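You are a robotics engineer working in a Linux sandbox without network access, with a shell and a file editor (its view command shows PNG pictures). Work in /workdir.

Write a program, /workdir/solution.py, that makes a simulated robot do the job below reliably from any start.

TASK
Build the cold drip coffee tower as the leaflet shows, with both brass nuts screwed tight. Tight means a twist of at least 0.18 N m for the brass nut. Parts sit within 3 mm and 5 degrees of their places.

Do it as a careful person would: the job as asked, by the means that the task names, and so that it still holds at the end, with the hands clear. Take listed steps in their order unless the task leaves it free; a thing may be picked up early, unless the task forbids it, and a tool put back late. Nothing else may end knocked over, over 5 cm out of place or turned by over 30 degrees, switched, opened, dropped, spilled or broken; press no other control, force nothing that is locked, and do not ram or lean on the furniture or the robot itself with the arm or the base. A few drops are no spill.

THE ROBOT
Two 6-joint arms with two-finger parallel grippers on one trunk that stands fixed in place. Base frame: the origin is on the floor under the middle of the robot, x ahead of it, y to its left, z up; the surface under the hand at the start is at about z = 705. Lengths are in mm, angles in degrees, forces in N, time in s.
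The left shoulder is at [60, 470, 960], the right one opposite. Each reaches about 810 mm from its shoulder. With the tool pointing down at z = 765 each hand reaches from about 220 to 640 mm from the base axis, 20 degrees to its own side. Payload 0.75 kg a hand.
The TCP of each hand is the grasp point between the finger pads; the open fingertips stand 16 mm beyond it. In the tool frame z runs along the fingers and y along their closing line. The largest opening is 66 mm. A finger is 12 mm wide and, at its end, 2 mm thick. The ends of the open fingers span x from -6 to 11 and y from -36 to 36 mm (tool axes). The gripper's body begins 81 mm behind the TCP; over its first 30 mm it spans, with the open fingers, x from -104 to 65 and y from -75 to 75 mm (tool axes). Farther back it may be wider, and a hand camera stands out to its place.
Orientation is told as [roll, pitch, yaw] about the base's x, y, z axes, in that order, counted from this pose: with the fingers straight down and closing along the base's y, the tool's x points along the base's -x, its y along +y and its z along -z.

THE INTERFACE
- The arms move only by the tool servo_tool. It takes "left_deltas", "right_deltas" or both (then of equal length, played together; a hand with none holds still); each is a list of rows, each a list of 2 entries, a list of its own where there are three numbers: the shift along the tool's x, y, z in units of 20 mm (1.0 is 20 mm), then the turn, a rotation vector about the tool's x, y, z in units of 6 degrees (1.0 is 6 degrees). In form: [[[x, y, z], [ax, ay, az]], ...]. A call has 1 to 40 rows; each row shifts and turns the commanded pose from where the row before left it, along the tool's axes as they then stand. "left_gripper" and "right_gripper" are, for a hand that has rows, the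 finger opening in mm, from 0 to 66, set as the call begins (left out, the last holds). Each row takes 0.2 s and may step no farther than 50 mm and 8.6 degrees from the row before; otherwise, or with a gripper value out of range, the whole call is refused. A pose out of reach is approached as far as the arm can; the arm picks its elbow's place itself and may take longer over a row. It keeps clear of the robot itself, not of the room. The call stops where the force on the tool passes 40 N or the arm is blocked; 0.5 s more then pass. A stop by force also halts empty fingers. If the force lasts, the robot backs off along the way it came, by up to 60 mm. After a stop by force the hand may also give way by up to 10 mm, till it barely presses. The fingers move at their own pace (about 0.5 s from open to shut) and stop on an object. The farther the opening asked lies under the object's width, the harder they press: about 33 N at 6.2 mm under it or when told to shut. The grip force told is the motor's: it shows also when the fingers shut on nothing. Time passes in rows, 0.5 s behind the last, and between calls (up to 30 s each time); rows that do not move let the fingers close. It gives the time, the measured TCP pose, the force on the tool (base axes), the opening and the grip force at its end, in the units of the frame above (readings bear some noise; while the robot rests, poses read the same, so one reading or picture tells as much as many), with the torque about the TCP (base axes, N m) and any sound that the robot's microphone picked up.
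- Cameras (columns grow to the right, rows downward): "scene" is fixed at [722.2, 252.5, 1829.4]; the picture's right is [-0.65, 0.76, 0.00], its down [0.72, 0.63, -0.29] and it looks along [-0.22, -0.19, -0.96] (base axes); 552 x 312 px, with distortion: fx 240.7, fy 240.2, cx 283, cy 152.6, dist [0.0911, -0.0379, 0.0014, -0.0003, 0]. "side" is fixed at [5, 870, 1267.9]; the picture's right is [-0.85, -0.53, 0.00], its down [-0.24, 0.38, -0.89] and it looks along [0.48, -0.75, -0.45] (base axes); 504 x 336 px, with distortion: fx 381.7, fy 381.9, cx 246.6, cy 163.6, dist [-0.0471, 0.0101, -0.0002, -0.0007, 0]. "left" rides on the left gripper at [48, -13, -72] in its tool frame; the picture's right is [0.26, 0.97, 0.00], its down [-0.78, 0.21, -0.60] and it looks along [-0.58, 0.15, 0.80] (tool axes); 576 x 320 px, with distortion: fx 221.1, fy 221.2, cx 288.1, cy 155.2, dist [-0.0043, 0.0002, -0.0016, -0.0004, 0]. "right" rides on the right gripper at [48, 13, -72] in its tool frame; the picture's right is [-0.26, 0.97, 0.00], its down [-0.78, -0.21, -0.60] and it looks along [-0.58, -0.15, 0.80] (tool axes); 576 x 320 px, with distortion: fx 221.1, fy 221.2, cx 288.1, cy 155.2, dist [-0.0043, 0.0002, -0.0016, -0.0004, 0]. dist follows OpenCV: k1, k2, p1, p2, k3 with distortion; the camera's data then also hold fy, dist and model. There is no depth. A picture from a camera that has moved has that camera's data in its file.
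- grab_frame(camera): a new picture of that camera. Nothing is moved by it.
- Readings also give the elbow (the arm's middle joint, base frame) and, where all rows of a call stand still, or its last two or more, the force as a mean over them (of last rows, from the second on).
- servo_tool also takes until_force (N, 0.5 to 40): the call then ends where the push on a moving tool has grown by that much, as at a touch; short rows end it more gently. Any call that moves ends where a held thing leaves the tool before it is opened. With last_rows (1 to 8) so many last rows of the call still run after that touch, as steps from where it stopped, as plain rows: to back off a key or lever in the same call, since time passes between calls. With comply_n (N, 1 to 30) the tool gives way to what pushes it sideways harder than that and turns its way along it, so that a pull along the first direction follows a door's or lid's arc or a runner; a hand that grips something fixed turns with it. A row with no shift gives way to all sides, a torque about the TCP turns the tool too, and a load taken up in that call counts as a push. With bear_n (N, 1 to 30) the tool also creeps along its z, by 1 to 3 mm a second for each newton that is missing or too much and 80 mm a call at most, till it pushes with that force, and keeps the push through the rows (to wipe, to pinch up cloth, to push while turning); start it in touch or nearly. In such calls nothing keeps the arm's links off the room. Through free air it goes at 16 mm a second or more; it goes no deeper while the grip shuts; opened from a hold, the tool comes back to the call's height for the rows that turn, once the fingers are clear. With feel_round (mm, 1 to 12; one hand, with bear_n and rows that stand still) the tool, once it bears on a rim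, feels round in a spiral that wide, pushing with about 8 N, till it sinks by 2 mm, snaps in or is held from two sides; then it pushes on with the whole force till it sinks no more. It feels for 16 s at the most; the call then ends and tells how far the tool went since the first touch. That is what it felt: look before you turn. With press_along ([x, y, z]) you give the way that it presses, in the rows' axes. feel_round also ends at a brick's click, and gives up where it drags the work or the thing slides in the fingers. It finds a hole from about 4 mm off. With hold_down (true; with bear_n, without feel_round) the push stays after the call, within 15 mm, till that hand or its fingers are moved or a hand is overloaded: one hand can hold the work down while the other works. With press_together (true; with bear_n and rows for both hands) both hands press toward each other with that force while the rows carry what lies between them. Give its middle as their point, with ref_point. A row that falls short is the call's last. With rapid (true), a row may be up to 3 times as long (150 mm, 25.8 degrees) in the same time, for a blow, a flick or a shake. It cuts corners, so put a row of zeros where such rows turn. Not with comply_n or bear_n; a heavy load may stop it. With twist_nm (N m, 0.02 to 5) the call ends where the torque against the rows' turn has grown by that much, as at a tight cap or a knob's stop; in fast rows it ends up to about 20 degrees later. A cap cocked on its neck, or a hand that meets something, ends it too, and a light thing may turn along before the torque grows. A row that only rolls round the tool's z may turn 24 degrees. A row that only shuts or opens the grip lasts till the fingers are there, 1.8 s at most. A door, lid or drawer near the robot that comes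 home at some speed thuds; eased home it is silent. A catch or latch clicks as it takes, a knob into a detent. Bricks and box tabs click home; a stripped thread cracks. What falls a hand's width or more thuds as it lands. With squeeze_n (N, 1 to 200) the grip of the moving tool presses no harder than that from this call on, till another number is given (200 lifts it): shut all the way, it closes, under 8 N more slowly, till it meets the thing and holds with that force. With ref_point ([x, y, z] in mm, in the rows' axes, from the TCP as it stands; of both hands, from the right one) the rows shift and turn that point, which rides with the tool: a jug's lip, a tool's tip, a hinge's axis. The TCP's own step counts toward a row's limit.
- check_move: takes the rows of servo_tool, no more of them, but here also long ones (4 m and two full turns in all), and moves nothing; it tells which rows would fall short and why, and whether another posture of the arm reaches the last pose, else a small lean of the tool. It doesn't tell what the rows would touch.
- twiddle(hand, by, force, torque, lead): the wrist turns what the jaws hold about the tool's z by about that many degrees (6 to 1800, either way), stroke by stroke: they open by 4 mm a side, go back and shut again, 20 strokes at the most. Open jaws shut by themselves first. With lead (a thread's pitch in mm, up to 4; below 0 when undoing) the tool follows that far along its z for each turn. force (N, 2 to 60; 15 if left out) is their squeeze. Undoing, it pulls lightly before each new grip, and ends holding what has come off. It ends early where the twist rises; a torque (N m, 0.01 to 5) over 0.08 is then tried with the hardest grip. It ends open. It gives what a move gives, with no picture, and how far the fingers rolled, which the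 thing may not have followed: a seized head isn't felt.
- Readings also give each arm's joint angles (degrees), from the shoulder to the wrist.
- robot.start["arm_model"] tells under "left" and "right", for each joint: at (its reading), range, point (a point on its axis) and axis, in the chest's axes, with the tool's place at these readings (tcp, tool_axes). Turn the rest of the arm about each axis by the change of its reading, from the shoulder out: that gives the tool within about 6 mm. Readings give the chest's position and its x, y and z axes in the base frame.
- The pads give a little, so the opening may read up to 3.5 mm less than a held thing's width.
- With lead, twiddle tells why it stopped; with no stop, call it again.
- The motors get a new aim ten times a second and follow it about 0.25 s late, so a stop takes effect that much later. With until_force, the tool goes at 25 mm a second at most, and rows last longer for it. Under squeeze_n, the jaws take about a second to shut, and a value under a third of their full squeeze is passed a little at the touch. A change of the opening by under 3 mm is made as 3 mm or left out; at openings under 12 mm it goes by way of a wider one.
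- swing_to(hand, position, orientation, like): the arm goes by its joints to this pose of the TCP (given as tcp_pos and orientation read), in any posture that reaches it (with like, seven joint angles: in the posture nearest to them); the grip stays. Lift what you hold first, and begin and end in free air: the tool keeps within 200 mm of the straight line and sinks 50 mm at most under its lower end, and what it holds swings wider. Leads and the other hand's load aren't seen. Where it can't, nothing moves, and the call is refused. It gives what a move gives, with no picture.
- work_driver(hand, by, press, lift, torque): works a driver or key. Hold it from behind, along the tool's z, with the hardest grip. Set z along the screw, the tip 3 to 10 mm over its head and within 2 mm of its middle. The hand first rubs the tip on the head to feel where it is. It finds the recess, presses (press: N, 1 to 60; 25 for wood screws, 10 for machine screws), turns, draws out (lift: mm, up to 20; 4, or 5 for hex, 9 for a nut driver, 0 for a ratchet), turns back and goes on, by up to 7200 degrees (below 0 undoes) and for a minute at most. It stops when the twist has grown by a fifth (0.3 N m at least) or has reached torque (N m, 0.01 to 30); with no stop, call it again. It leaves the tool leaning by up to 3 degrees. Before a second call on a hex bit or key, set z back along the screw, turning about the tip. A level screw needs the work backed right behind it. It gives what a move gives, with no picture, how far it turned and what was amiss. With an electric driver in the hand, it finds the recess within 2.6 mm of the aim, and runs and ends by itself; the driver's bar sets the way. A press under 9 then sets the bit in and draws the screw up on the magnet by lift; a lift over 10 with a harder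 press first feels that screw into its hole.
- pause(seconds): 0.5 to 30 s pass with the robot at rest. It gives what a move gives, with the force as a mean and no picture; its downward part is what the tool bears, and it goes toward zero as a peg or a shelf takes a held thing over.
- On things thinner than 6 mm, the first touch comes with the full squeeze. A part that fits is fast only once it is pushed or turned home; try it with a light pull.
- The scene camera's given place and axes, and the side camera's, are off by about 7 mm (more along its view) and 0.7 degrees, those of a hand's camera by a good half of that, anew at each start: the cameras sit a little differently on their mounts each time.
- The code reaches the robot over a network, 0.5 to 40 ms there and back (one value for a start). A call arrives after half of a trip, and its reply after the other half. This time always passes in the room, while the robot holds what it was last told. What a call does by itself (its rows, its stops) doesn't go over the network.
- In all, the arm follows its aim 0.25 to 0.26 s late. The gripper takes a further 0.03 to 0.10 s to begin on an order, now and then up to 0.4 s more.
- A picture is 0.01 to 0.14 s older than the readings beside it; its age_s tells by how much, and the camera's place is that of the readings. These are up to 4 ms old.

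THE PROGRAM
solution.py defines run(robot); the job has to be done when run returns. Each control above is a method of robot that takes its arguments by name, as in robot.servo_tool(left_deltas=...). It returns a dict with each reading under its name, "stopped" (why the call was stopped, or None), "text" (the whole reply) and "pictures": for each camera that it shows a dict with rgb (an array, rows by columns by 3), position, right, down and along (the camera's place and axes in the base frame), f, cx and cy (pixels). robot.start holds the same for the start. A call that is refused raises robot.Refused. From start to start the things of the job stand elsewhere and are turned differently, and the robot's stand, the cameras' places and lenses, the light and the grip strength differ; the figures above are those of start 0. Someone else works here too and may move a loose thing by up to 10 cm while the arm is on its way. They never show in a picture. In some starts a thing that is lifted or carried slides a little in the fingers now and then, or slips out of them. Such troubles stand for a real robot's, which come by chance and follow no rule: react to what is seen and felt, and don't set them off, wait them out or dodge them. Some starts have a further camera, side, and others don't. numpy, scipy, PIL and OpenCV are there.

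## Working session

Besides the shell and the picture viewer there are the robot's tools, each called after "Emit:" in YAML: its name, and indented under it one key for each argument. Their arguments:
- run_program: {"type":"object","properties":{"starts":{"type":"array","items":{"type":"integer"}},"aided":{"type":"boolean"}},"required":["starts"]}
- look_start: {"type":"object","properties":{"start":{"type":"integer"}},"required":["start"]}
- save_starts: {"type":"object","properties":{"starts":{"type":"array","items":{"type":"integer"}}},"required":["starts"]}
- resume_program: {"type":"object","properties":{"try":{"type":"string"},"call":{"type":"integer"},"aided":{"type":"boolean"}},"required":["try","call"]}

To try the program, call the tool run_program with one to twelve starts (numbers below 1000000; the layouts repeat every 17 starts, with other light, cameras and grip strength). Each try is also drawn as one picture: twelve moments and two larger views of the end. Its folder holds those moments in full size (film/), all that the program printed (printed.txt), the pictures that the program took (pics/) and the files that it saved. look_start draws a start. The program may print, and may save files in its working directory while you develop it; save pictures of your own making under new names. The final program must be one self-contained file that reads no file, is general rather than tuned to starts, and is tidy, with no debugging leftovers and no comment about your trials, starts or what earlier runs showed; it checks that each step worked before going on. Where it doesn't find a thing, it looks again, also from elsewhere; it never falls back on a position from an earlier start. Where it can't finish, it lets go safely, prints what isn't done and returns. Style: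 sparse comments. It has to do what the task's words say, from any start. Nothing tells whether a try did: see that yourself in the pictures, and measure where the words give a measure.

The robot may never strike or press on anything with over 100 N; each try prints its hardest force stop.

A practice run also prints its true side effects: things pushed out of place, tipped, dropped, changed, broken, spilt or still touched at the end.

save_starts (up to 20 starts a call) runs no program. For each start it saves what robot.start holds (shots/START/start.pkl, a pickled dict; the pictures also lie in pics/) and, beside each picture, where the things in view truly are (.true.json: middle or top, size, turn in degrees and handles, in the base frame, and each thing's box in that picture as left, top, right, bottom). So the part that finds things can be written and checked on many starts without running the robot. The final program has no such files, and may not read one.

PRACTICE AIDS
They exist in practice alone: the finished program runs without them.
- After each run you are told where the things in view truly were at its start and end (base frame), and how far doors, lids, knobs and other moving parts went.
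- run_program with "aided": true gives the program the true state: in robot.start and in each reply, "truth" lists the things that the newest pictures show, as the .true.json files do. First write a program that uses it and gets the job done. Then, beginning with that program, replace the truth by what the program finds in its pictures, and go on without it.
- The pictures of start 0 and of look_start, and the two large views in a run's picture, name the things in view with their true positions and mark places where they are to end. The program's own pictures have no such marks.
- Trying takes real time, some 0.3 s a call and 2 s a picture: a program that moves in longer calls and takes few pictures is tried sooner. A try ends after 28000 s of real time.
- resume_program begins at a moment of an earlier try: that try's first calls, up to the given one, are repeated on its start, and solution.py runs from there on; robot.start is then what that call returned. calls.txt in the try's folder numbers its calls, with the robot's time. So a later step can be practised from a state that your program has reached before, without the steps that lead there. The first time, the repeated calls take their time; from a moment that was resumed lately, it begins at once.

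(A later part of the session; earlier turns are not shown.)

View /workdir/v/a.png

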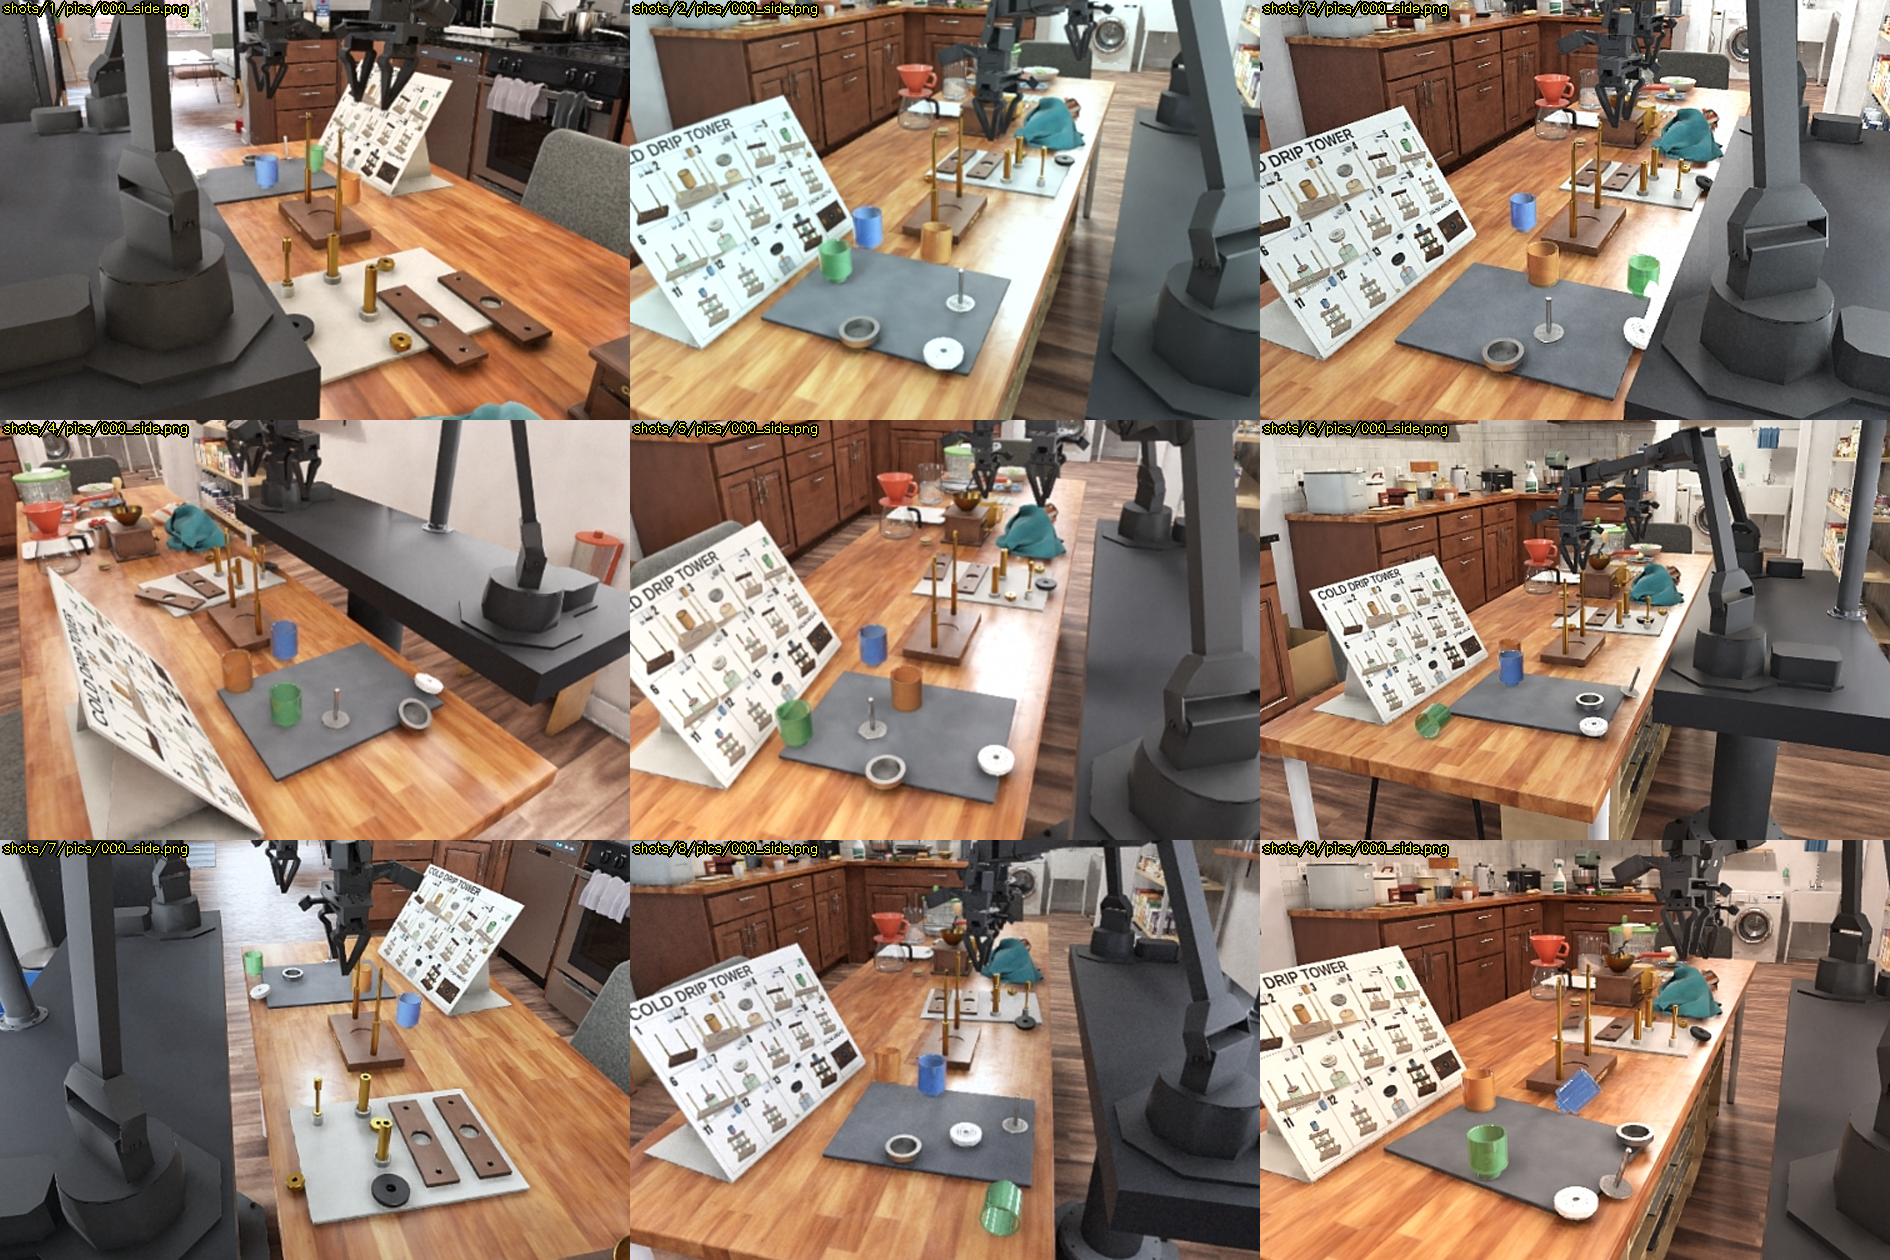

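View /workdir/runs/002_start6/pics/000_side.png

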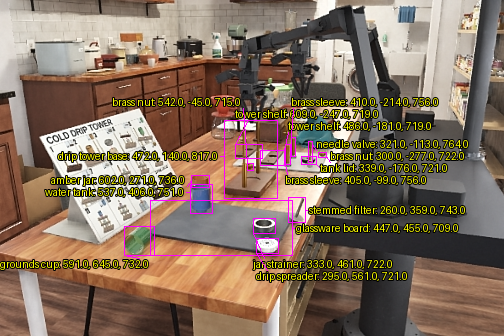

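```bash
cd /workdir; ls -R runs | head -30; for c in left right side; do python3 -c "
import json
for t in json.load(open('shots/9/pics/000_$c.true.json'))['things']: print(t)
print()"; done
```

```text
runs:
002_start6

runs/002_start6:
pics

runs/002_start6/pics:
000_left.json
000_left.png
000_right.json
000_right.png
000_scene.json
000_scene.png
000_side.json
000_side.png
{'name': 'amber jar', 'centre': [669.0, 200.0, 745.0], 'size': [57.0, 57.0, 62.0], 'yaw': -139.0, 'tilt': 0, 'foot_top_z': [714.0, 776.0], 'box': [270, 198, 297, 236]}
{'name': 'jar strainer', 'centre': [377.0, 217.0, 722.0], 'size': [58.0, 58.0, 17.0], 'yaw': -178.0, 'tilt': 0, 'foot_top_z': [714.0, 731.0], 'box': [316, 71, 352, 109]}
{'name': 'grounds cup', 'centre': [537.0, 388.0, 746.0], 'size': [54.0, 54.0, 64.0], 'yaw': -84.0, 'tilt': 0, 'foot_top_z': [714.0, 778.0]}
{'name': 'stemmed filter', 'centre': [358.0, 347.0, 743.0], 'size': [46.0, 46.0, 66.0], 'yaw': -179.0, 'tilt': 15, 'foot_top_z': [704.0, 781.0], 'box': [390, 84, 432, 111]}
{'name': 'drip spreader', 'centre': [396.0, 414.0, 721.0], 'size': [54.0, 54.0, 15.0], 'yaw': 178.0, 'tilt': 0, 'foot_top_z': [714.0, 729.0], 'box': [414, 110, 447, 138]}
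{'name': 'water tank', 'centre': [508.0, 140.0, 740.0], 'size': [57.0, 57.0, 74.0], 'yaw': 144.0, 'tilt': 48, 'foot_top_z': [686.0, 795.0], 'box': [249, 132, 288, 170]}
{'name': 'needle valve', 'centre': [423.0, -264.0, 764.0], 'size': [14.0, 14.0, 100.0], 'yaw': -89.0, 'tilt': 0, 'foot_top_z': [714.0, 814.0], 'box': [-14, 41, -9, 51]}
{'name': 'tank lid', 'centre': [376.0, -368.0, 720.0], 'size': [57.0, 57.0, 15.0], 'yaw': 154.0, 'tilt': 21, 'foot_top_z': [700.0, 741.0]}
{'name': 'tower shelf', 'centre': [724.0, -379.0, 719.0], 'size': [190.0, 54.0, 10.0], 'yaw': 104.0, 'tilt': 11, 'foot_top_z': [705.0, 732.0]}
{'name': 'brass sleeve', 'centre': [508.0, -252.0, 756.0], 'size': [18.0, 18.0, 84.0], 'yaw': -89.0, 'tilt': 0, 'foot_top_z': [714.0, 798.0], 'box': [-14, 98, 35, 129]}
{'name': 'tower shelf', 'centre': [588.0, -335.0, 719.0], 'size': [190.0, 54.0, 10.0], 'yaw': -89.0, 'tilt': 0, 'foot_top_z': [714.0, 724.0], 'box': [-12, 122, 53, 139]}
{'name': 'brass sleeve', 'centre': [510.0, -367.0, 756.0], 'size': [18.0, 18.0, 84.0], 'yaw': -89.0, 'tilt': 0, 'foot_top_z': [714.0, 798.0]}
{'name': 'brass nut', 'centre': [432.0, -434.0, 722.0], 'size': [29.0, 29.0, 16.0], 'yaw': -172.0, 'tilt': 0, 'foot_top_z': [714.0, 730.0]}
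{'name': 'brass nut', 'centre': [527.0, -457.0, 722.0], 'size': [29.0, 29.0, 16.0], 'yaw': 100.0, 'tilt': 0, 'foot_top_z': [714.0, 730.0]}
{'name': 'tower parts board', 'centre': [550.0, -336.0, 719.0], 'size': [245.0, 340.0, 29.0], 'yaw': -89.0, 'tilt': 0, 'foot_top_z': [705.0, 734.0], 'box': [-14, 3, 72, 137]}
{'name': 'drip tower base', 'centre': [572.0, -10.0, 817.0], 'size': [200.0, 120.0, 223.0], 'yaw': -90.0, 'tilt': 0, 'foot_top_z': [705.0, 928.0], 'box': [55, 134, 245, 270]}

{'name': 'amber jar', 'centre': [669.0, 200.0, 745.0], 'size': [57.0, 57.0, 62.0], 'yaw': -139.0, 'tilt': 0, 'foot_top_z': [714.0, 776.0]}
{'name': 'jar strainer', 'centre': [377.0, 217.0, 722.0], 'size': [58.0, 58.0, 17.0], 'yaw': -178.0, 'tilt': 0, 'foot_top_z': [714.0, 731.0]}
{'name': 'grounds cup', 'centre': [537.0, 388.0, 746.0], 'size': [54.0, 54.0, 64.0], 'yaw': -84.0, 'tilt': 0, 'foot_top_z': [714.0, 778.0]}
{'name': 'stemmed filter', 'centre': [358.0, 347.0, 743.0], 'size': [46.0, 46.0, 66.0], 'yaw': -179.0, 'tilt': 15, 'foot_top_z': [704.0, 781.0]}
{'name': 'drip spreader', 'centre': [396.0, 414.0, 721.0], 'size': [54.0, 54.0, 15.0], 'yaw': 178.0, 'tilt': 0, 'foot_top_z': [714.0, 729.0]}
{'name': 'water tank', 'centre': [508.0, 140.0, 740.0], 'size': [57.0, 57.0, 74.0], 'yaw': 144.0, 'tilt': 48, 'foot_top_z': [686.0, 795.0], 'box': [543, 74, 589, 118]}
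{'name': 'needle valve', 'centre': [423.0, -264.0, 764.0], 'size': [14.0, 14.0, 100.0], 'yaw': -89.0, 'tilt': 0, 'foot_top_z': [714.0, 814.0], 'box': [261, 102, 278, 139]}
{'name': 'tank lid', 'centre': [376.0, -368.0, 720.0], 'size': [57.0, 57.0, 15.0], 'yaw': 154.0, 'tilt': 21, 'foot_top_z': [700.0, 741.0], 'box': [172, 65, 213, 108]}
{'name': 'tower shelf', 'centre': [724.0, -379.0, 719.0], 'size': [190.0, 54.0, 10.0], 'yaw': 104.0, 'tilt': 11, 'foot_top_z': [705.0, 732.0], 'box': [221, 217, 303, 248]}
{'name': 'brass sleeve', 'centre': [508.0, -252.0, 756.0], 'size': [18.0, 18.0, 84.0], 'yaw': -89.0, 'tilt': 0, 'foot_top_z': [714.0, 798.0], 'box': [287, 145, 301, 184]}
{'name': 'tower shelf', 'centre': [588.0, -335.0, 719.0], 'size': [190.0, 54.0, 10.0], 'yaw': -89.0, 'tilt': 0, 'foot_top_z': [714.0, 724.0], 'box': [210, 168, 313, 207]}
{'name': 'brass sleeve', 'centre': [510.0, -367.0, 756.0], 'size': [18.0, 18.0, 84.0], 'yaw': -89.0, 'tilt': 0, 'foot_top_z': [714.0, 798.0], 'box': [212, 159, 236, 196]}
{'name': 'brass nut', 'centre': [432.0, -434.0, 722.0], 'size': [29.0, 29.0, 16.0], 'yaw': -172.0, 'tilt': 0, 'foot_top_z': [714.0, 730.0], 'box': [162, 121, 183, 141]}
{'name': 'brass nut', 'centre': [527.0, -457.0, 722.0], 'size': [29.0, 29.0, 16.0], 'yaw': 100.0, 'tilt': 0, 'foot_top_z': [714.0, 730.0]}
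{'name': 'tower parts board', 'centre': [550.0, -336.0, 719.0], 'size': [245.0, 340.0, 29.0], 'yaw': -89.0, 'tilt': 0, 'foot_top_z': [705.0, 734.0], 'box': [143, 61, 334, 233]}
{'name': 'drip tower base', 'centre': [572.0, -10.0, 817.0], 'size': [200.0, 120.0, 223.0], 'yaw': -90.0, 'tilt': 0, 'foot_top_z': [705.0, 928.0], 'box': [380, 104, 531, 191]}

{'name': 'amber jar', 'centre': [669.0, 200.0, 745.0], 'size': [57.0, 57.0, 62.0], 'yaw': -139.0, 'tilt': 0, 'foot_top_z': [714.0, 776.0], 'box': [161, 182, 188, 218]}
{'name': 'jar strainer', 'centre': [377.0, 217.0, 722.0], 'size': [58.0, 58.0, 17.0], 'yaw': -178.0, 'tilt': 0, 'foot_top_z': [714.0, 731.0], 'box': [285, 226, 315, 247]}
{'name': 'grounds cup', 'centre': [537.0, 388.0, 746.0], 'size': [54.0, 54.0, 64.0], 'yaw': -84.0, 'tilt': 0, 'foot_top_z': [714.0, 778.0], 'box': [165, 227, 199, 272]}
{'name': 'stemmed filter', 'centre': [358.0, 347.0, 743.0], 'size': [46.0, 46.0, 66.0], 'yaw': -179.0, 'tilt': 15, 'foot_top_z': [704.0, 781.0], 'box': [271, 246, 298, 287]}
{'name': 'drip spreader', 'centre': [396.0, 414.0, 721.0], 'size': [54.0, 54.0, 15.0], 'yaw': 178.0, 'tilt': 0, 'foot_top_z': [714.0, 729.0], 'box': [235, 277, 270, 304]}
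{'name': 'water tank', 'centre': [508.0, 140.0, 740.0], 'size': [57.0, 57.0, 74.0], 'yaw': 144.0, 'tilt': 48, 'foot_top_z': [686.0, 795.0], 'box': [235, 182, 274, 219]}
{'name': 'needle valve', 'centre': [423.0, -264.0, 764.0], 'size': [14.0, 14.0, 100.0], 'yaw': -89.0, 'tilt': 0, 'foot_top_z': [714.0, 814.0], 'box': [328, 132, 335, 159]}
{'name': 'tank lid', 'centre': [376.0, -368.0, 720.0], 'size': [57.0, 57.0, 15.0], 'yaw': 154.0, 'tilt': 21, 'foot_top_z': [700.0, 741.0], 'box': [344, 149, 362, 161]}
{'name': 'tower shelf', 'centre': [724.0, -379.0, 719.0], 'size': [190.0, 54.0, 10.0], 'yaw': 104.0, 'tilt': 11, 'foot_top_z': [705.0, 732.0], 'box': [241, 135, 261, 152]}
{'name': 'brass sleeve', 'centre': [508.0, -252.0, 756.0], 'size': [18.0, 18.0, 84.0], 'yaw': -89.0, 'tilt': 0, 'foot_top_z': [714.0, 798.0], 'box': [299, 135, 306, 160]}
{'name': 'tower shelf', 'centre': [588.0, -335.0, 719.0], 'size': [190.0, 54.0, 10.0], 'yaw': -89.0, 'tilt': 0, 'foot_top_z': [714.0, 724.0], 'box': [267, 141, 300, 162]}
{'name': 'brass sleeve', 'centre': [510.0, -367.0, 756.0], 'size': [18.0, 18.0, 84.0], 'yaw': -89.0, 'tilt': 0, 'foot_top_z': [714.0, 798.0], 'box': [308, 127, 314, 150]}
{'name': 'brass nut', 'centre': [432.0, -434.0, 722.0], 'size': [29.0, 29.0, 16.0], 'yaw': -172.0, 'tilt': 0, 'foot_top_z': [714.0, 730.0], 'box': [334, 144, 343, 151]}
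{'name': 'brass nut', 'centre': [527.0, -457.0, 722.0], 'size': [29.0, 29.0, 16.0], 'yaw': 100.0, 'tilt': 0, 'foot_top_z': [714.0, 730.0]}
{'name': 'tower parts board', 'centre': [550.0, -336.0, 719.0], 'size': [245.0, 340.0, 29.0], 'yaw': -89.0, 'tilt': 0, 'foot_top_z': [705.0, 734.0], 'box': [233, 140, 355, 175]}
{'name': 'drip tower base', 'centre': [572.0, -10.0, 817.0], 'size': [200.0, 120.0, 223.0], 'yaw': -90.0, 'tilt': 0, 'foot_top_z': [705.0, 928.0], 'box': [212, 99, 286, 204]}
```

```bash
cd /workdir; cat > solution.py <<'E'
import numpy as np, time, pickle
from scipy.spatial.transform import Rotation as Rot
R0=np.diag([-1.,1,-1])
def RR(o): return Rot.from_euler('xyz',o,degrees=True).as_matrix()@R0
def OO(R): return Rot.from_matrix(R@R0).as_euler('xyz',degrees=True)
def rows(p0,Ra,p1,Rb,step=30,ang=7):
    rv=Rot.from_matrix(Ra.T@Rb).as_rotvec()
    n=int(max(1,np.ceil(np.linalg.norm(p1-p0)/step),np.ceil(np.degrees(np.linalg.norm(rv))/ang)))
    out=[];R=Ra
    for i in range(n):
        out.append([list(R.T@(p1-p0)/n/20),list(np.degrees(rv)/n/6)])
        R=R@Rot.from_rotvec(rv/n).as_matrix()
    return out
def run(robot):
    s=robot.start
    print([k for k in dir(robot) if not k.startswith('_')])
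    print(s.keys())
    z=[[[0,0,0],[0,0,0]]]
    for i in range(3):
        t=time.time();r=robot.servo_tool(left_deltas=z);print(time.time()-t,r['text'],list(r['pictures']),r.keys())
    p=np.array(s['left_tcp_pos']);R=RR(s['left_orientation'])
    for P,o in [((480,300,1000),(0,-20,0)),((560,300,930),(0,-25,0)),((560,400,930),(0,-25,0)),((560,500,930),(0,-25,0)),((560,580,930),(0,-25,0)),((530,580,860),(0,-25,0)),((530,480,860),(0,-25,0)),((530,380,860),(0,-25,0)),((530,280,860),(0,-25,0)),((500,280,810),(0,-25,0)),((500,380,820),(0,-25,0)),((500,480,820),(0,-25,0)),((500,560,820),(0,-25,0))]:
        P=np.array(P,float);Rb=RR(o)
        t=time.time();r=robot.servo_tool(left_deltas=rows(p,R,P,Rb));p,R=P,Rb
        print(P,o,r['left_tcp_pos'],r['left_orientation'],r['left_force'],r['stopped'],r['time'],time.time()-t)
        t=time.time();g=robot.grab_frame(camera='left');print('  ',g['left_tcp_pos'] if 'left_tcp_pos' in g else g.keys(),g.get('time'),time.time()-t)
    print(g['text'])
    print(robot.check_move(left_deltas=rows(p,R,p+[400,0,0],R))['text'])
E
```

```text
(no output)
```

Emit:
run_program:
  starts: [13]
  aided: true

```text
start 13: the program ran to its end; ended at 20 s after 30 calls; force stops 0; side effects: none; picture: runs/003_start13/film.png
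truly, at the start (base frame, mm): amber jar middle [489.0, 206.0, 736.0], turned -84.0 degrees; jar strainer middle [397.0, 412.0, 722.0], turned -42.0 degrees; grounds cup middle [506.0, 388.0, 746.0], turned -3.0 degrees; stemmed filter middle [299.0, 346.0, 747.0], turned 104.0 degrees; drip spreader middle [226.0, 241.0, 720.0], turned 139.0 degrees; water tank middle [409.0, 305.0, 751.0], turned -86.0 degrees; needle valve middle [269.0, -202.0, 764.0], turned -90.0 degrees; tank lid middle [221.0, -361.0, 721.0], turned -33.0 degrees; tower shelf middle [519.0, -277.0, 719.0], turned -90.0 degrees; brass sleeve middle [354.0, -192.0, 756.0], turned -90.0 degrees; tower shelf middle [432.0, -277.0, 719.0], turned -90.0 degrees; brass sleeve middle [354.0, -307.0, 756.0], turned -90.0 degrees; brass nut middle [305.0, -408.0, 717.0], turned -46.0 degrees; brass nut middle [354.0, -364.0, 722.0], turned -90.0 degrees; tower parts board middle [394.0, -277.0, 719.0], turned -90.0 degrees; drip tower base middle [422.0, 40.0, 817.0], turned -90.0 degrees
truly, at the end (base frame, mm): amber jar middle [489.0, 206.0, 736.0], turned -84.0 degrees; jar strainer middle [397.0, 412.0, 722.0], turned -42.0 degrees; grounds cup middle [506.0, 388.0, 746.0], turned -3.0 degrees; stemmed filter middle [299.0, 346.0, 747.0], turned 104.0 degrees; drip spreader middle [226.0, 241.0, 720.0], turned 139.0 degrees; water tank middle [409.0, 305.0, 751.0], turned -86.0 degrees; needle valve middle [269.0, -202.0, 764.0], turned -90.0 degrees; tank lid middle [221.0, -361.0, 721.0], turned -33.0 degrees; tower shelf middle [519.0, -277.0, 719.0], turned -90.0 degrees; brass sleeve middle [354.0, -192.0, 756.0], turned -90.0 degrees; tower shelf middle [432.0, -277.0, 719.0],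 turned -90.0 degrees; brass sleeve middle [354.0, -307.0, 756.0], turned -90.0 degrees; brass nut middle [305.0, -408.0, 717.0], turned -46.0 degrees; brass nut middle [354.0, -364.0, 722.0], turned -90.0 degrees; glassware board middle [395.0, 364.0, 709.0], turned -86.0 degrees; tower parts board middle [394.0, -277.0, 719.0], turned -90.0 degrees
'taken', 'truth', 'pictures']) None 0.6608297824859619
[560. 400. 930.] (0, -25, 0) [560.0, 398.3, 920.3] [-0.9, -23.6, 0.6] [11.2, -1.7, -1.6] None 7.6 0.8219137191772461
   dict_keys(['stopped', 'text', 'taken', 'truth', 'pictures']) None 0.4372985363006592
[560. 500. 930.] (0, -25, 0) [557.7, 496.3, 919.0] [-1.4, -23.6, 0.7] [9.2, -0.6, -1.2] None 9.0 0.8678162097930908
   dict_keys(['stopped', 'text', 'taken', 'truth', 'pictures']) None 0.5416805744171143
[560. 580. 930.] (0, -25, 0) [555.2, 575.4, 923.4] [-1.6, -24.2, 0.8] [-9.2, -2.7, -0.9] None 10.1 0.730804443359375
   dict_keys(['stopped', 'text', 'taken', 'truth', 'pictures']) None 0.45607781410217285
[530. 580. 860.] (0, -25, 0) [528.7, 572.5, 859.9] [-1.5, -24.9, 0.4] [1.4, -1.2, 4.3] None 11.3 0.6927003860473633
   dict_keys(['stopped', 'text', 'taken', 'truth', 'pictures']) None 0.4496934413909912
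[530. 480. 860.] (0, -25, 0) [528.2, 476.4, 851.2] [-1.3, -23.6, 0.4] [9.8, 1.2, -3.7] None 12.8 0.9324121475219727
   dict_keys(['stopped', 'text', 'taken', 'truth', 'pictures']) None 0.486295223236084
[530. 380. 860.] (0, -25, 0) [527.3, 378.6, 858.7] [-1.0, -24.3, 0.3] [-8.2, 2.4, 0.4] None 14.1 0.8791813850402832
   dict_keys(['stopped', 'text', 'taken', 'truth', 'pictures']) None 0.4416463375091553
[530. 280. 860.] (0, -25, 0) [525.9, 279.6, 860.0] [-0.7, -24.3, 0.2] [-8.8, 4.6, 1.0] None 15.5 0.8997397422790527
   dict_keys(['stopped', 'text', 'taken', 'truth', 'pictures']) None 0.45333313941955566
[500. 280. 810.] (0, -25, 0) [501.7, 276.1, 815.9] [-1.0, -25.0, 0.6] [1.5, -0.5, 2.8] None 16.4 0.6683900356292725
   dict_keys(['stopped', 'text', 'taken', 'truth', 'pictures']) None 0.7043013572692871
[500. 380. 820.] (0, -25, 0) [497.4, 374.3, 813.9] [-0.7, -23.8, 0.5] [8.4, -3.3, -4.6] None 17.8 0.9178099632263184
   dict_keys(['stopped', 'text', 'taken', 'truth', 'pictures']) None 0.5171055793762207
[500. 480. 820.] (0, -25, 0) [499.1, 473.2, 812.5] [-1.3, -24.0, 0.5] [7.4, -0.4, -3.4] None 19.1 1.1199345588684082
   dict_keys(['stopped', 'text', 'taken', 'truth', 'pictures']) None 0.5405614376068115
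[500. 560. 820.] (0, -25, 0) [496.4, 553.0, 815.1] [-1.6, -24.4, 0.7] [-7.3, -2.3, 3.2] None 20.3 0.8759608268737793
   dict_keys(['stopped', 'text', 'taken', 'truth', 'pictures']) None 0.6176252365112305
taken
left hand would fall short: row 9, 10, 11, 12, 13, 14 (row 9: joint 2 at its end (1 is at the shoulder); short by 18.0 mm and 0.0 degrees; no clear posture reaches the last pose from here)
```

```bash
cd /workdir; ls runs/003_start13 runs/003_start13/pics | head -80; head -c 5000 runs/003_start13/printed.txt; cat runs/003_start13/calls.txt | cut -c1-200 | head -12
```

```text
runs/003_start13:
calls.txt
film
film.png
pics
printed.txt
solution.py

runs/003_start13/pics:
000_left.json
000_left.png
000_right.json
000_right.png
000_scene.json
000_scene.png
000_side.json
000_side.png
005_left.json
005_left.png
008_left.json
008_left.png
010_left.json
010_left.png
012_left.json
012_left.png
014_left.json
014_left.png
016_left.json
016_left.png
019_left.json
019_left.png
021_left.json
021_left.png
023_left.json
023_left.png
026_left.json
026_left.png
028_left.json
028_left.png
030_left.json
030_left.png
032_left.json
032_left.png
['Refused', 'start']
dict_keys(['stopped', 'text', 'time', 'left_tcp_pos', 'left_orientation', 'left_force', 'left_wrist_torque', 'left_opening', 'left_finger_force', 'left_joint angles', 'left_elbow', 'right_tcp_pos', 'right_orientation', 'right_force', 'right_wrist_torque', 'right_opening', 'right_finger_force', 'right_joint angles', 'right_elbow', 'chest position', 'chest axes', 'truth', 'pictures', 'arm_model'])
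0.4901916980743408 time: 0.8
left_tcp_pos: [281.4, 65.9, 1052.5]
left_orientation: [1.1, 0.7, -0.2]
left_force: [0.2, -0.9, 0.5]
left_mean force: [0.17, -0.79, 0.43]
left_wrist_torque: [0.02, -0.06, 0.03]
left_opening: 66.0
left_finger_force: 0.0
left_joint angles: [61.2, 22.0, 0.0, 61.0, 0.1, 98.3, 61.0]
left_elbow: [141.0, 322.9, 1216.0]
right_tcp_pos: [430.4, -249.9, 965.9]
right_orientation: [-0.7, 0.9, 0.2]
right_force: [1.6, 0.8, 0.9]
right_mean force: [1.57, 0.31, 0.25]
right_wrist_torque: [0.04, 0.08, 0.1]
right_opening: 66.0
right_finger_force: 0.0
right_joint angles: [30.8, 16.5, 0.0, 86.1, -0.2, 78.6, 30.6]
right_elbow: [182.0, -397.0, 1231.0]
left joints allow a turn about the tool's z of: [230.0, -110.0]
chest position: [-0.0, -0.0, 960.0]
chest axes: [[1.0, 0.0, 0.0], [0.0, 1.0, 0.0], [0.0, 0.0, 1.0]] [] dict_keys(['stopped', 'text', 'time', 'left_tcp_pos', 'left_orientation', 'left_force', 'left_mean force', 'left_wrist_torque', 'left_opening', 'left_finger_force', 'left_joint angles', 'left_elbow', 'right_tcp_pos', 'right_orientation', 'right_force', 'right_mean force', 'right_wrist_torque', 'right_opening', 'right_finger_force', 'right_joint angles', 'right_elbow', "left joints allow a turn about the tool's z of", 'chest position', 'chest axes', 'truth', 'pictures'])
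0.44377636909484863 time: 1.5
left_tcp_pos: [281.4, 65.9, 1052.5]
left_orientation: [1.1, 0.7, -0.2]
left_force: [0.2, -1.1, 0.8]
left_mean force: [0.29, -0.82, 0.35]
left_wrist_torque: [0.03, -0.05, 0.03]
left_opening: 66.0
left_finger_force: 0.0
left_joint angles: [61.2, 22.0, 0.0, 61.1, 0.1, 98.3, 61.0]
left_elbow: [141.0, 322.9, 1216.0]
right_tcp_pos: [430.3, -249.9, 965.9]
right_orientation: [-0.8, 0.9, 0.2]
right_force: [2.2, 0.2, 0.2]
right_mean force: [1.55, 0.37, 0.61]
right_wrist_torque: [0.03, 0.03, 0.05]
right_opening: 66.0
right_finger_force: 0.0
right_joint angles: [30.8, 16.5, 0.0, 86.1, -0.2, 78.6, 30.6]
right_elbow: [182.0, -397.0, 1231.0]
left joints allow a turn about the tool's z of: [230.0, -110.0]
chest position: [-0.0, -0.0, 960.0]
chest axes: [[1.0, 0.0, 0.0], [0.0, 1.0, 0.0], [0.0, 0.0, 1.0]] [] dict_keys(['stopped', 'text', 'time', 'left_tcp_pos', 'left_orientation', 'left_force', 'left_mean force', 'left_wrist_torque', 'left_opening', 'left_finger_force', 'left_joint angles', 'left_elbow', 'right_tcp_pos', 'right_orientation', 'right_force', 'right_mean force', 'right_wrist_torque', 'right_opening', 'right_finger_force', 'right_joint angles', 'right_elbow', "left joints allow a turn about the tool's z of", 'chest position', 'chest axes', 'truth', 'pictures'])
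0.5385682582855225 time: 2.2
left_tcp_pos: [281.4, 65.9, 1052.5]
left_orientation: [1.1, 0.7, -0.2]
left_force: [0.0, -1.1, 0.7]
left_mean force: [0.28, -1.15, 0.53]
left_wrist_torque: [0.02, -0.09, -0.01]
left_opening: 66.0
left_finger_force: 0.0
left_joint angles: [61.2, 22.0, 0.0, 61.1, 0.1, 98.3, 61.0]
left_elbow: [141.0, 322.9, 1216.0]
right_tcp_pos: [430.3, -249.9, 965.9]
right_orientation: [-0.8, 0.9, 0.2]
right_force: [2.1, 0.7, -0.2]
right_mean force: [1.73, 0.42, 0.34]
right_wrist_torque: [0.03, 0.07, 0.08]
right_opening: 66.0
right_finger_force: 0.2
right_joint angles: [30.8, 16.5, 0.0, 86.1, -0.2, 78.6, 30.6]
right_elbow: [182.0, -397.0, 1231.0]
left joints allow a turn about the tool's z of: [230.0, -110.0]
chest position: [-0.0, -0.0, 960.0]
chest axes: [[1.0, 0.0, 0.0], [0.0, 1.0, 0.0], [0.0, 0.0, 1.0]] [] dict_keys(['stopped', 'text', 'time', 'left_tcp_pos', 'left_orientation', 'left_force', 'left_mean force', 'left_wrist_torque', 'left_opening', 'left_finger_force', 'left_joint angles', 'left_elbow', 'right_tcp_pos', 'right_orientation', 'right_force', 'right_mean force', 'right_wrist_torque', 'right_opening', 'right_finger_force', 'right_joint angles', 'right_elbow', "left joints allow a turn about the tool's z of", 'chest position', 'chest axes', 'truth', 'pictures'])
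[ 480.  300. 1000.] (0, -20, 0) [479.7, 296.9, 996.6] [-0.7, -19.2, 0.7] [8.1, -4.0, 2.1] None 4.9 1.562587022781372
   dict_keys(['stopped', 'text', 'taken', 'truth', 'pictures']) None 0.6495370864868164
[560. 300. 930.] (0, -25, 0) [554.2, 298.9, 927.7] [-0.9, -23.9, 0.4] [-10.2, 2.5, -0.5] None 6.3 0.8239476680755615
   dict_keys(['stopped', 'text', 'taken', 'truth', 'pictures']) None 0.6608297824859619
[560. 400. 930.] (0, -25, 0) [560.0, 398.3, 920.3] [-0.9, -23.6, 0.6] [11.2, -1.7, -1.6] None 7.6 0.8219137191772461
   dict_keys(['stopped', 'text', 'taken', 'truth', 'pictures']) None 0.4372985363006592
[560. 500. 930.] (0, -25, 0) [557.7, 496.3, 91 0.8 s servo_tool
2 1.5 s servo_tool
3 2.2 s servo_tool
4 4.9 s servo_tool
5 5.0 s grab_frame
6 6.3 s servo_tool
7 6.3 s grab_frame
8 7.6 s servo_tool
9 7.7 s grab_frame
10 9.0 s servo_tool
11 9.0 s grab_frame
12 10.1 s servo_tool
```

```bash
cd /workdir; python3 - <<'E'
import cv2,numpy as np,glob
fs=sorted(glob.glob('runs/003_start13/pics/*_left.png'))[1:]
ims=[cv2.rotate(cv2.imread(f),cv2.ROTATE_180) for f in fs]
while len(ims)%3: ims.append(ims[0]*0)
cv2.imwrite('v/a.png',np.vstack([np.hstack(ims[i:i+3]) for i in range(0,len(ims),3)]))
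E
```

```text
(no output)
```

View /workdir/v/a.png

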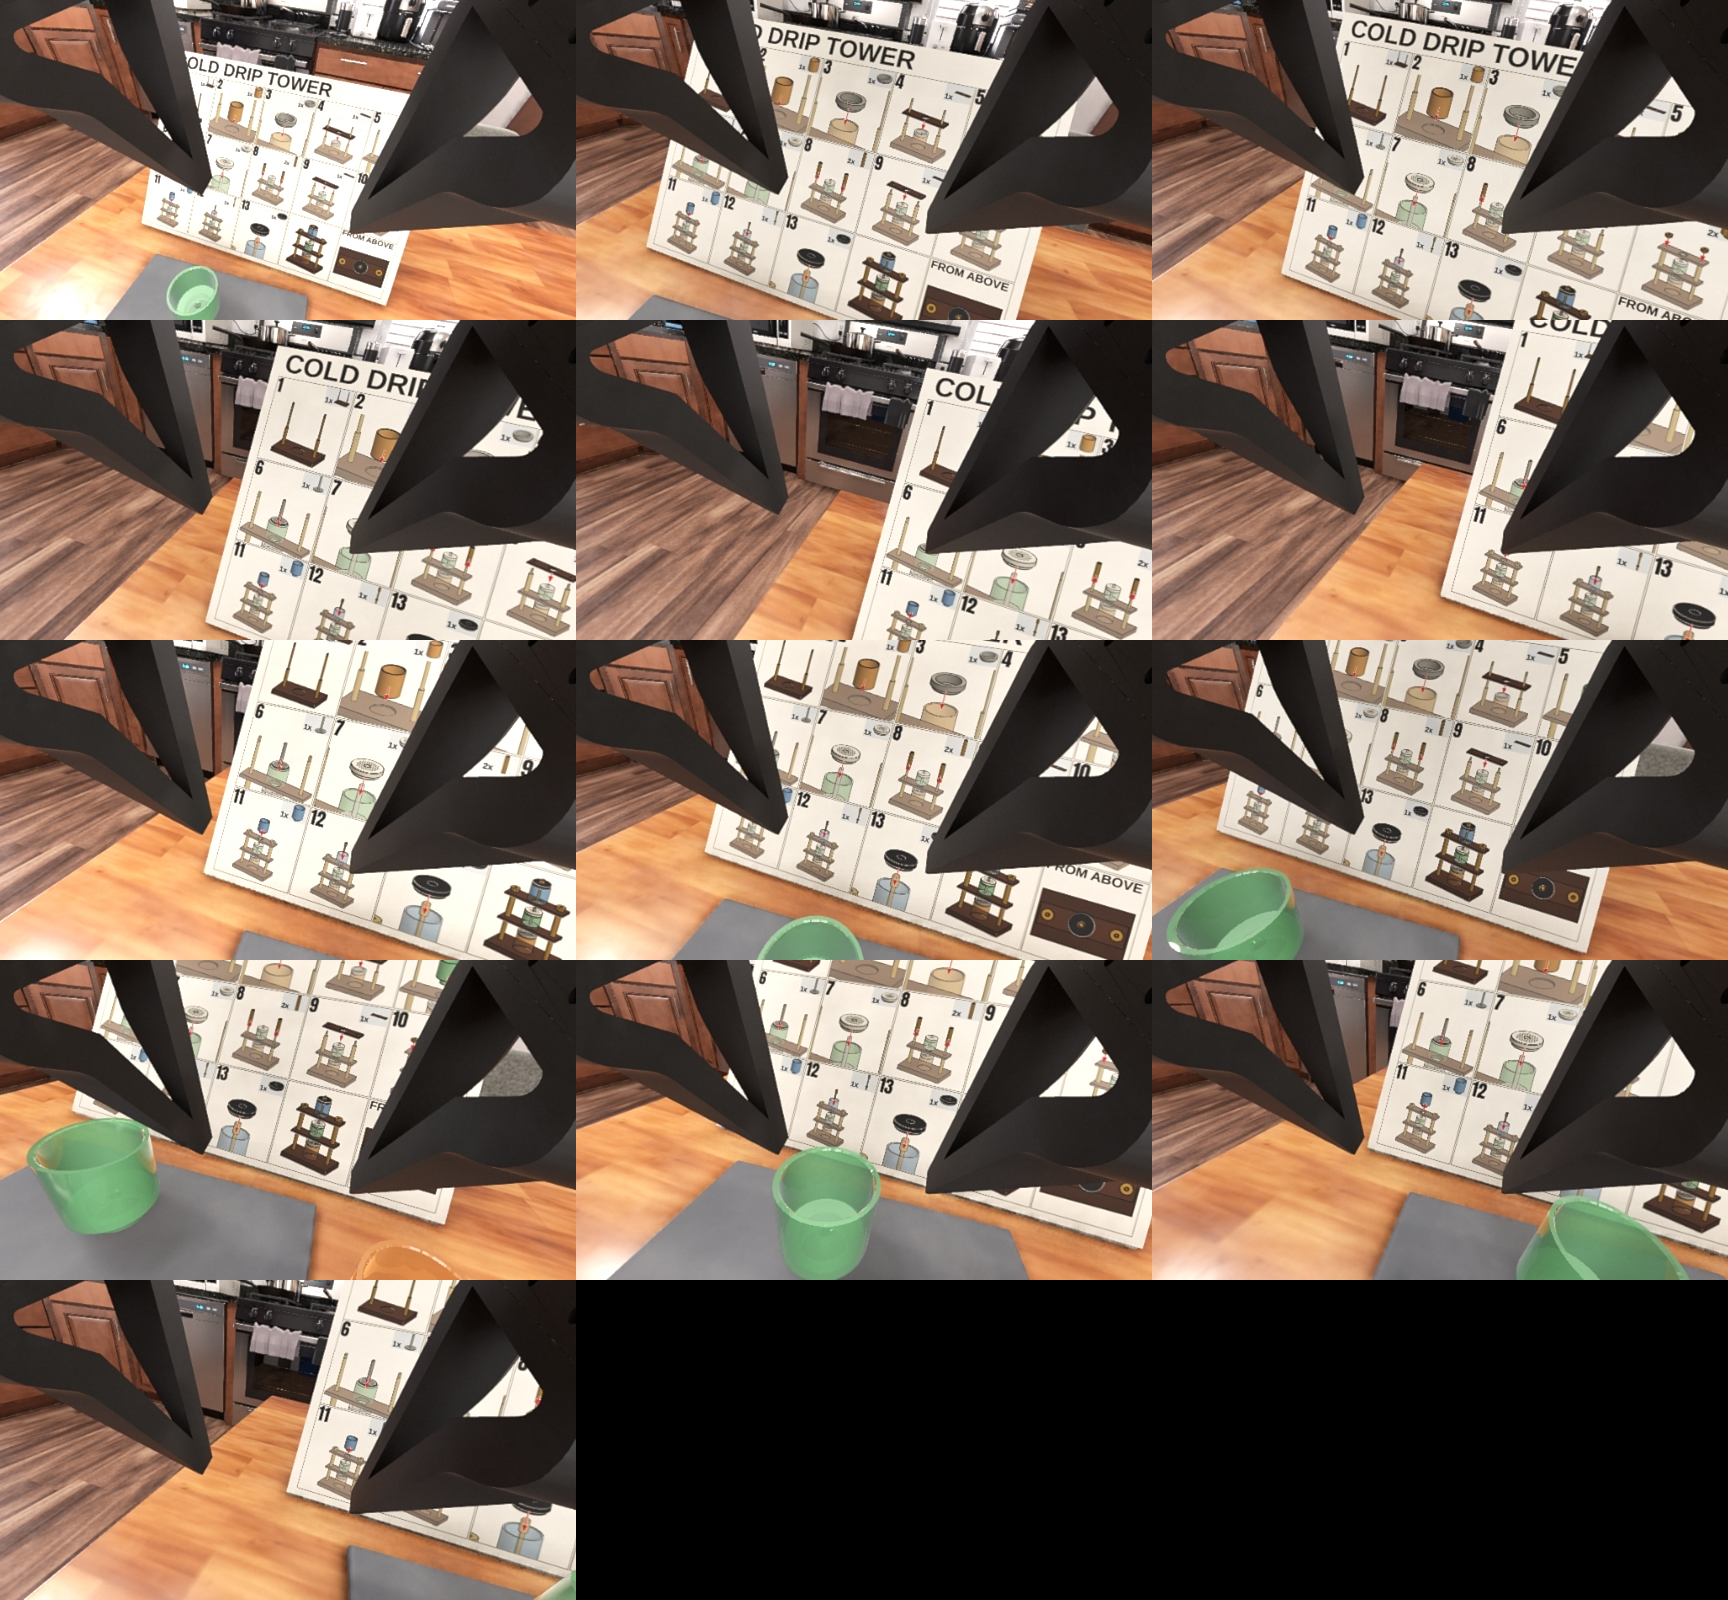

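```bash
cd /workdir; python3 - <<'E'
import cv2,numpy as np,glob
fs=sorted(glob.glob('runs/003_start13/pics/*_left.png'))[1:]
ims=[cv2.rotate(cv2.imread(f),cv2.ROTATE_180) for f in fs]
a=ims[6][0:320,200:576]; b=ims[7][0:320,190:566]
cv2.imwrite('v/a.png',cv2.resize(np.hstack([a,b]),None,fx=2.6,fy=2.6,interpolation=cv2.INTER_CUBIC))
E
```

```text
(no output)
```

View /workdir/v/a.png

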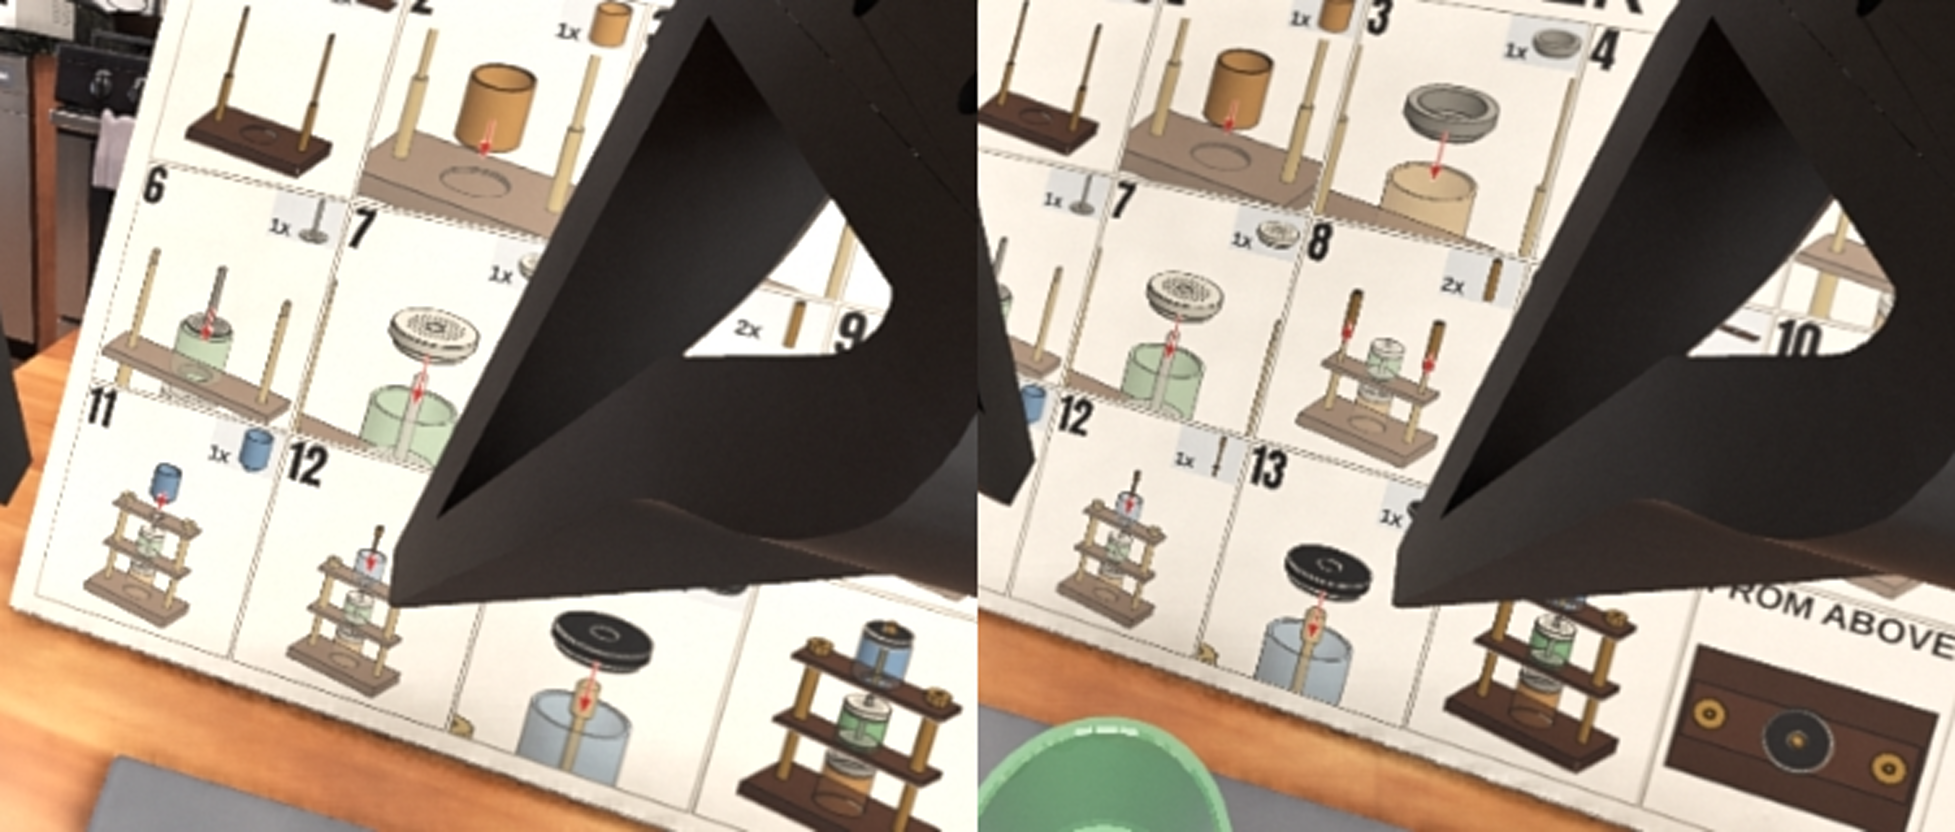

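```bash
cd /workdir; cat > tools/cam.py <<'E'
import numpy as np, json, cv2
from scipy.spatial.transform import Rotation as Rot
class Cam:
    def __init__(s,d):
        s.p=np.array(d['position'],float); R=np.array([d['right'],d['down'],d['along']],float).T
        u,_,v=np.linalg.svd(R); s.R=u@v
        s.K=np.array([[d['f'],0,d['cx']],[0,d.get('fy',d['f']),d['cy']],[0,0,1.]]); s.d=np.array(d.get('dist',[0]*5),float)
    def proj(s,X):
        X=np.atleast_2d(X); c=(X-s.p)@s.R; x=c[:,0]/c[:,2]; y=c[:,1]/c[:,2]; k1,k2,p1,p2,k3=s.d
        r=x*x+y*y; g=1+k1*r+k2*r*r+k3*r**3
        return np.c_[s.K[0,0]*(x*g+2*p1*x*y+p2*(r+2*x*x))+s.K[0,2], s.K[1,1]*(y*g+p1*(r+2*y*y)+2*p2*x*y)+s.K[1,2]]
    def ray(s,uv):
        n=cv2.undistortPoints(np.asarray(uv,float).reshape(-1,1,2),s.K,s.d).reshape(-1,2)
        return np.c_[n,np.ones(len(n))]@s.R.T
    def plane(s,uv,z):
        r=s.ray(uv); return s.p+r*((z-s.p[2])/r[:,2])[:,None]
def load(f): return Cam(json.load(open(f)))
E
python3 - <<'E'
import sys; sys.path.insert(0,'tools')
from cam import *
for s in range(0,8):
  for c in ['left','right','scene']:
    C=load(f'shots/{s}/pics/000_{c}.json'); T=json.load(open(f'shots/{s}/pics/000_{c}.true.json'))['things']
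    o=[]
    for t in T:
        if 'box' in t and max(t['size'])<80:
            b=t['box']; o.append(np.round(np.array([(b[0]+b[2])/2,(b[1]+b[3])/2])-C.proj(t['centre'])[0]).astype(int).tolist())
    print(s,c,o)
E
```

```text
0 left [[7, -4], [9, -2], [19, 1], [7, -9], [13, -10], [4, -3]]
0 right [[20, 21], [7, 8], [7, 5], [8, 7]]
0 scene [[3, -2], [3, -1], [3, -2], [1, 0], [2, -1], [3, -2], [3, -1], [3, -1], [3, 0]]
1 left [[-5, 0], [-2, -8], [-8, -2], [-9, -17], [-6, -4], [-2, -3], [-14, 8]]
1 right [[-5, 20], [-1, 10], [0, 1]]
1 scene [[6, -2], [8, 6], [2, -5], [8, 4], [7, 2], [6, 0], [9, 0], [7, -1], [9, -1]]
2 left [[-4, -13], [0, -22], [-4, -14], [-8, -31], [1, -28], [1, -8]]
2 right [[-21, 13], [-86, 22], [-4, 21], [-4, 13]]
2 scene [[1, -4], [2, -5], [1, -4], [3, -4], [2, -5], [2, -5], [1, -4], [1, -4], [1, -4]]
3 left [[-3, -5], [-4, -8], [-3, 9], [-12, -14], [-7, 4], [-7, 1]]
3 right [[5, -8], [-6, 1], [-5, 1]]
3 scene [[-4, 8], [-5, 9], [-2, 8], [-1, 10], [5, 8], [-8, 13], [-1, 5], [-2, 4], [-2, 4]]
4 left [[-1, 9], [-4, 9], [-7, 5], [-6, 10], [-1, 10]]
4 right [[3, -12], [10, -11], [-7, -6], [-7, -4]]
4 scene [[4, 1], [4, 3], [3, 1], [6, 3], [5, 2], [3, 1], [5, 0], [4, 0]]
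5 left [[-5, -7], [-3, -9], [4, -1], [-4, -10], [-1, -3], [-5, 4]]
5 right [[-61, 22]]
5 scene [[1, -2], [0, -2], [-1, -2], [3, 2], [1, -4], [0, -3], [1, -2], [2, -3], [1, -2]]
6 left [[-9, 7], [-6, 7], [-2, 5], [-9, 12], [-8, 9], [-22, 6]]
6 right [[0, 14], [3, 8], [2, 19]]
6 scene [[3, -6], [2, -6], [2, -8], [0, -3], [1, -7], [3, -7], [4, 1], [3, -5], [3, -3]]
7 left [[-2, 3], [-1, 11], [2, 19], [4, 12], [-1, -2], [19, -13]]
7 right [[-33, -13], [-5, -7], [-4, -8], [-9, 0]]
7 scene [[0, 1], [3, 3], [5, 3], [2, 3], [2, 1], [4, 2], [4, 2], [4, 2]]
```

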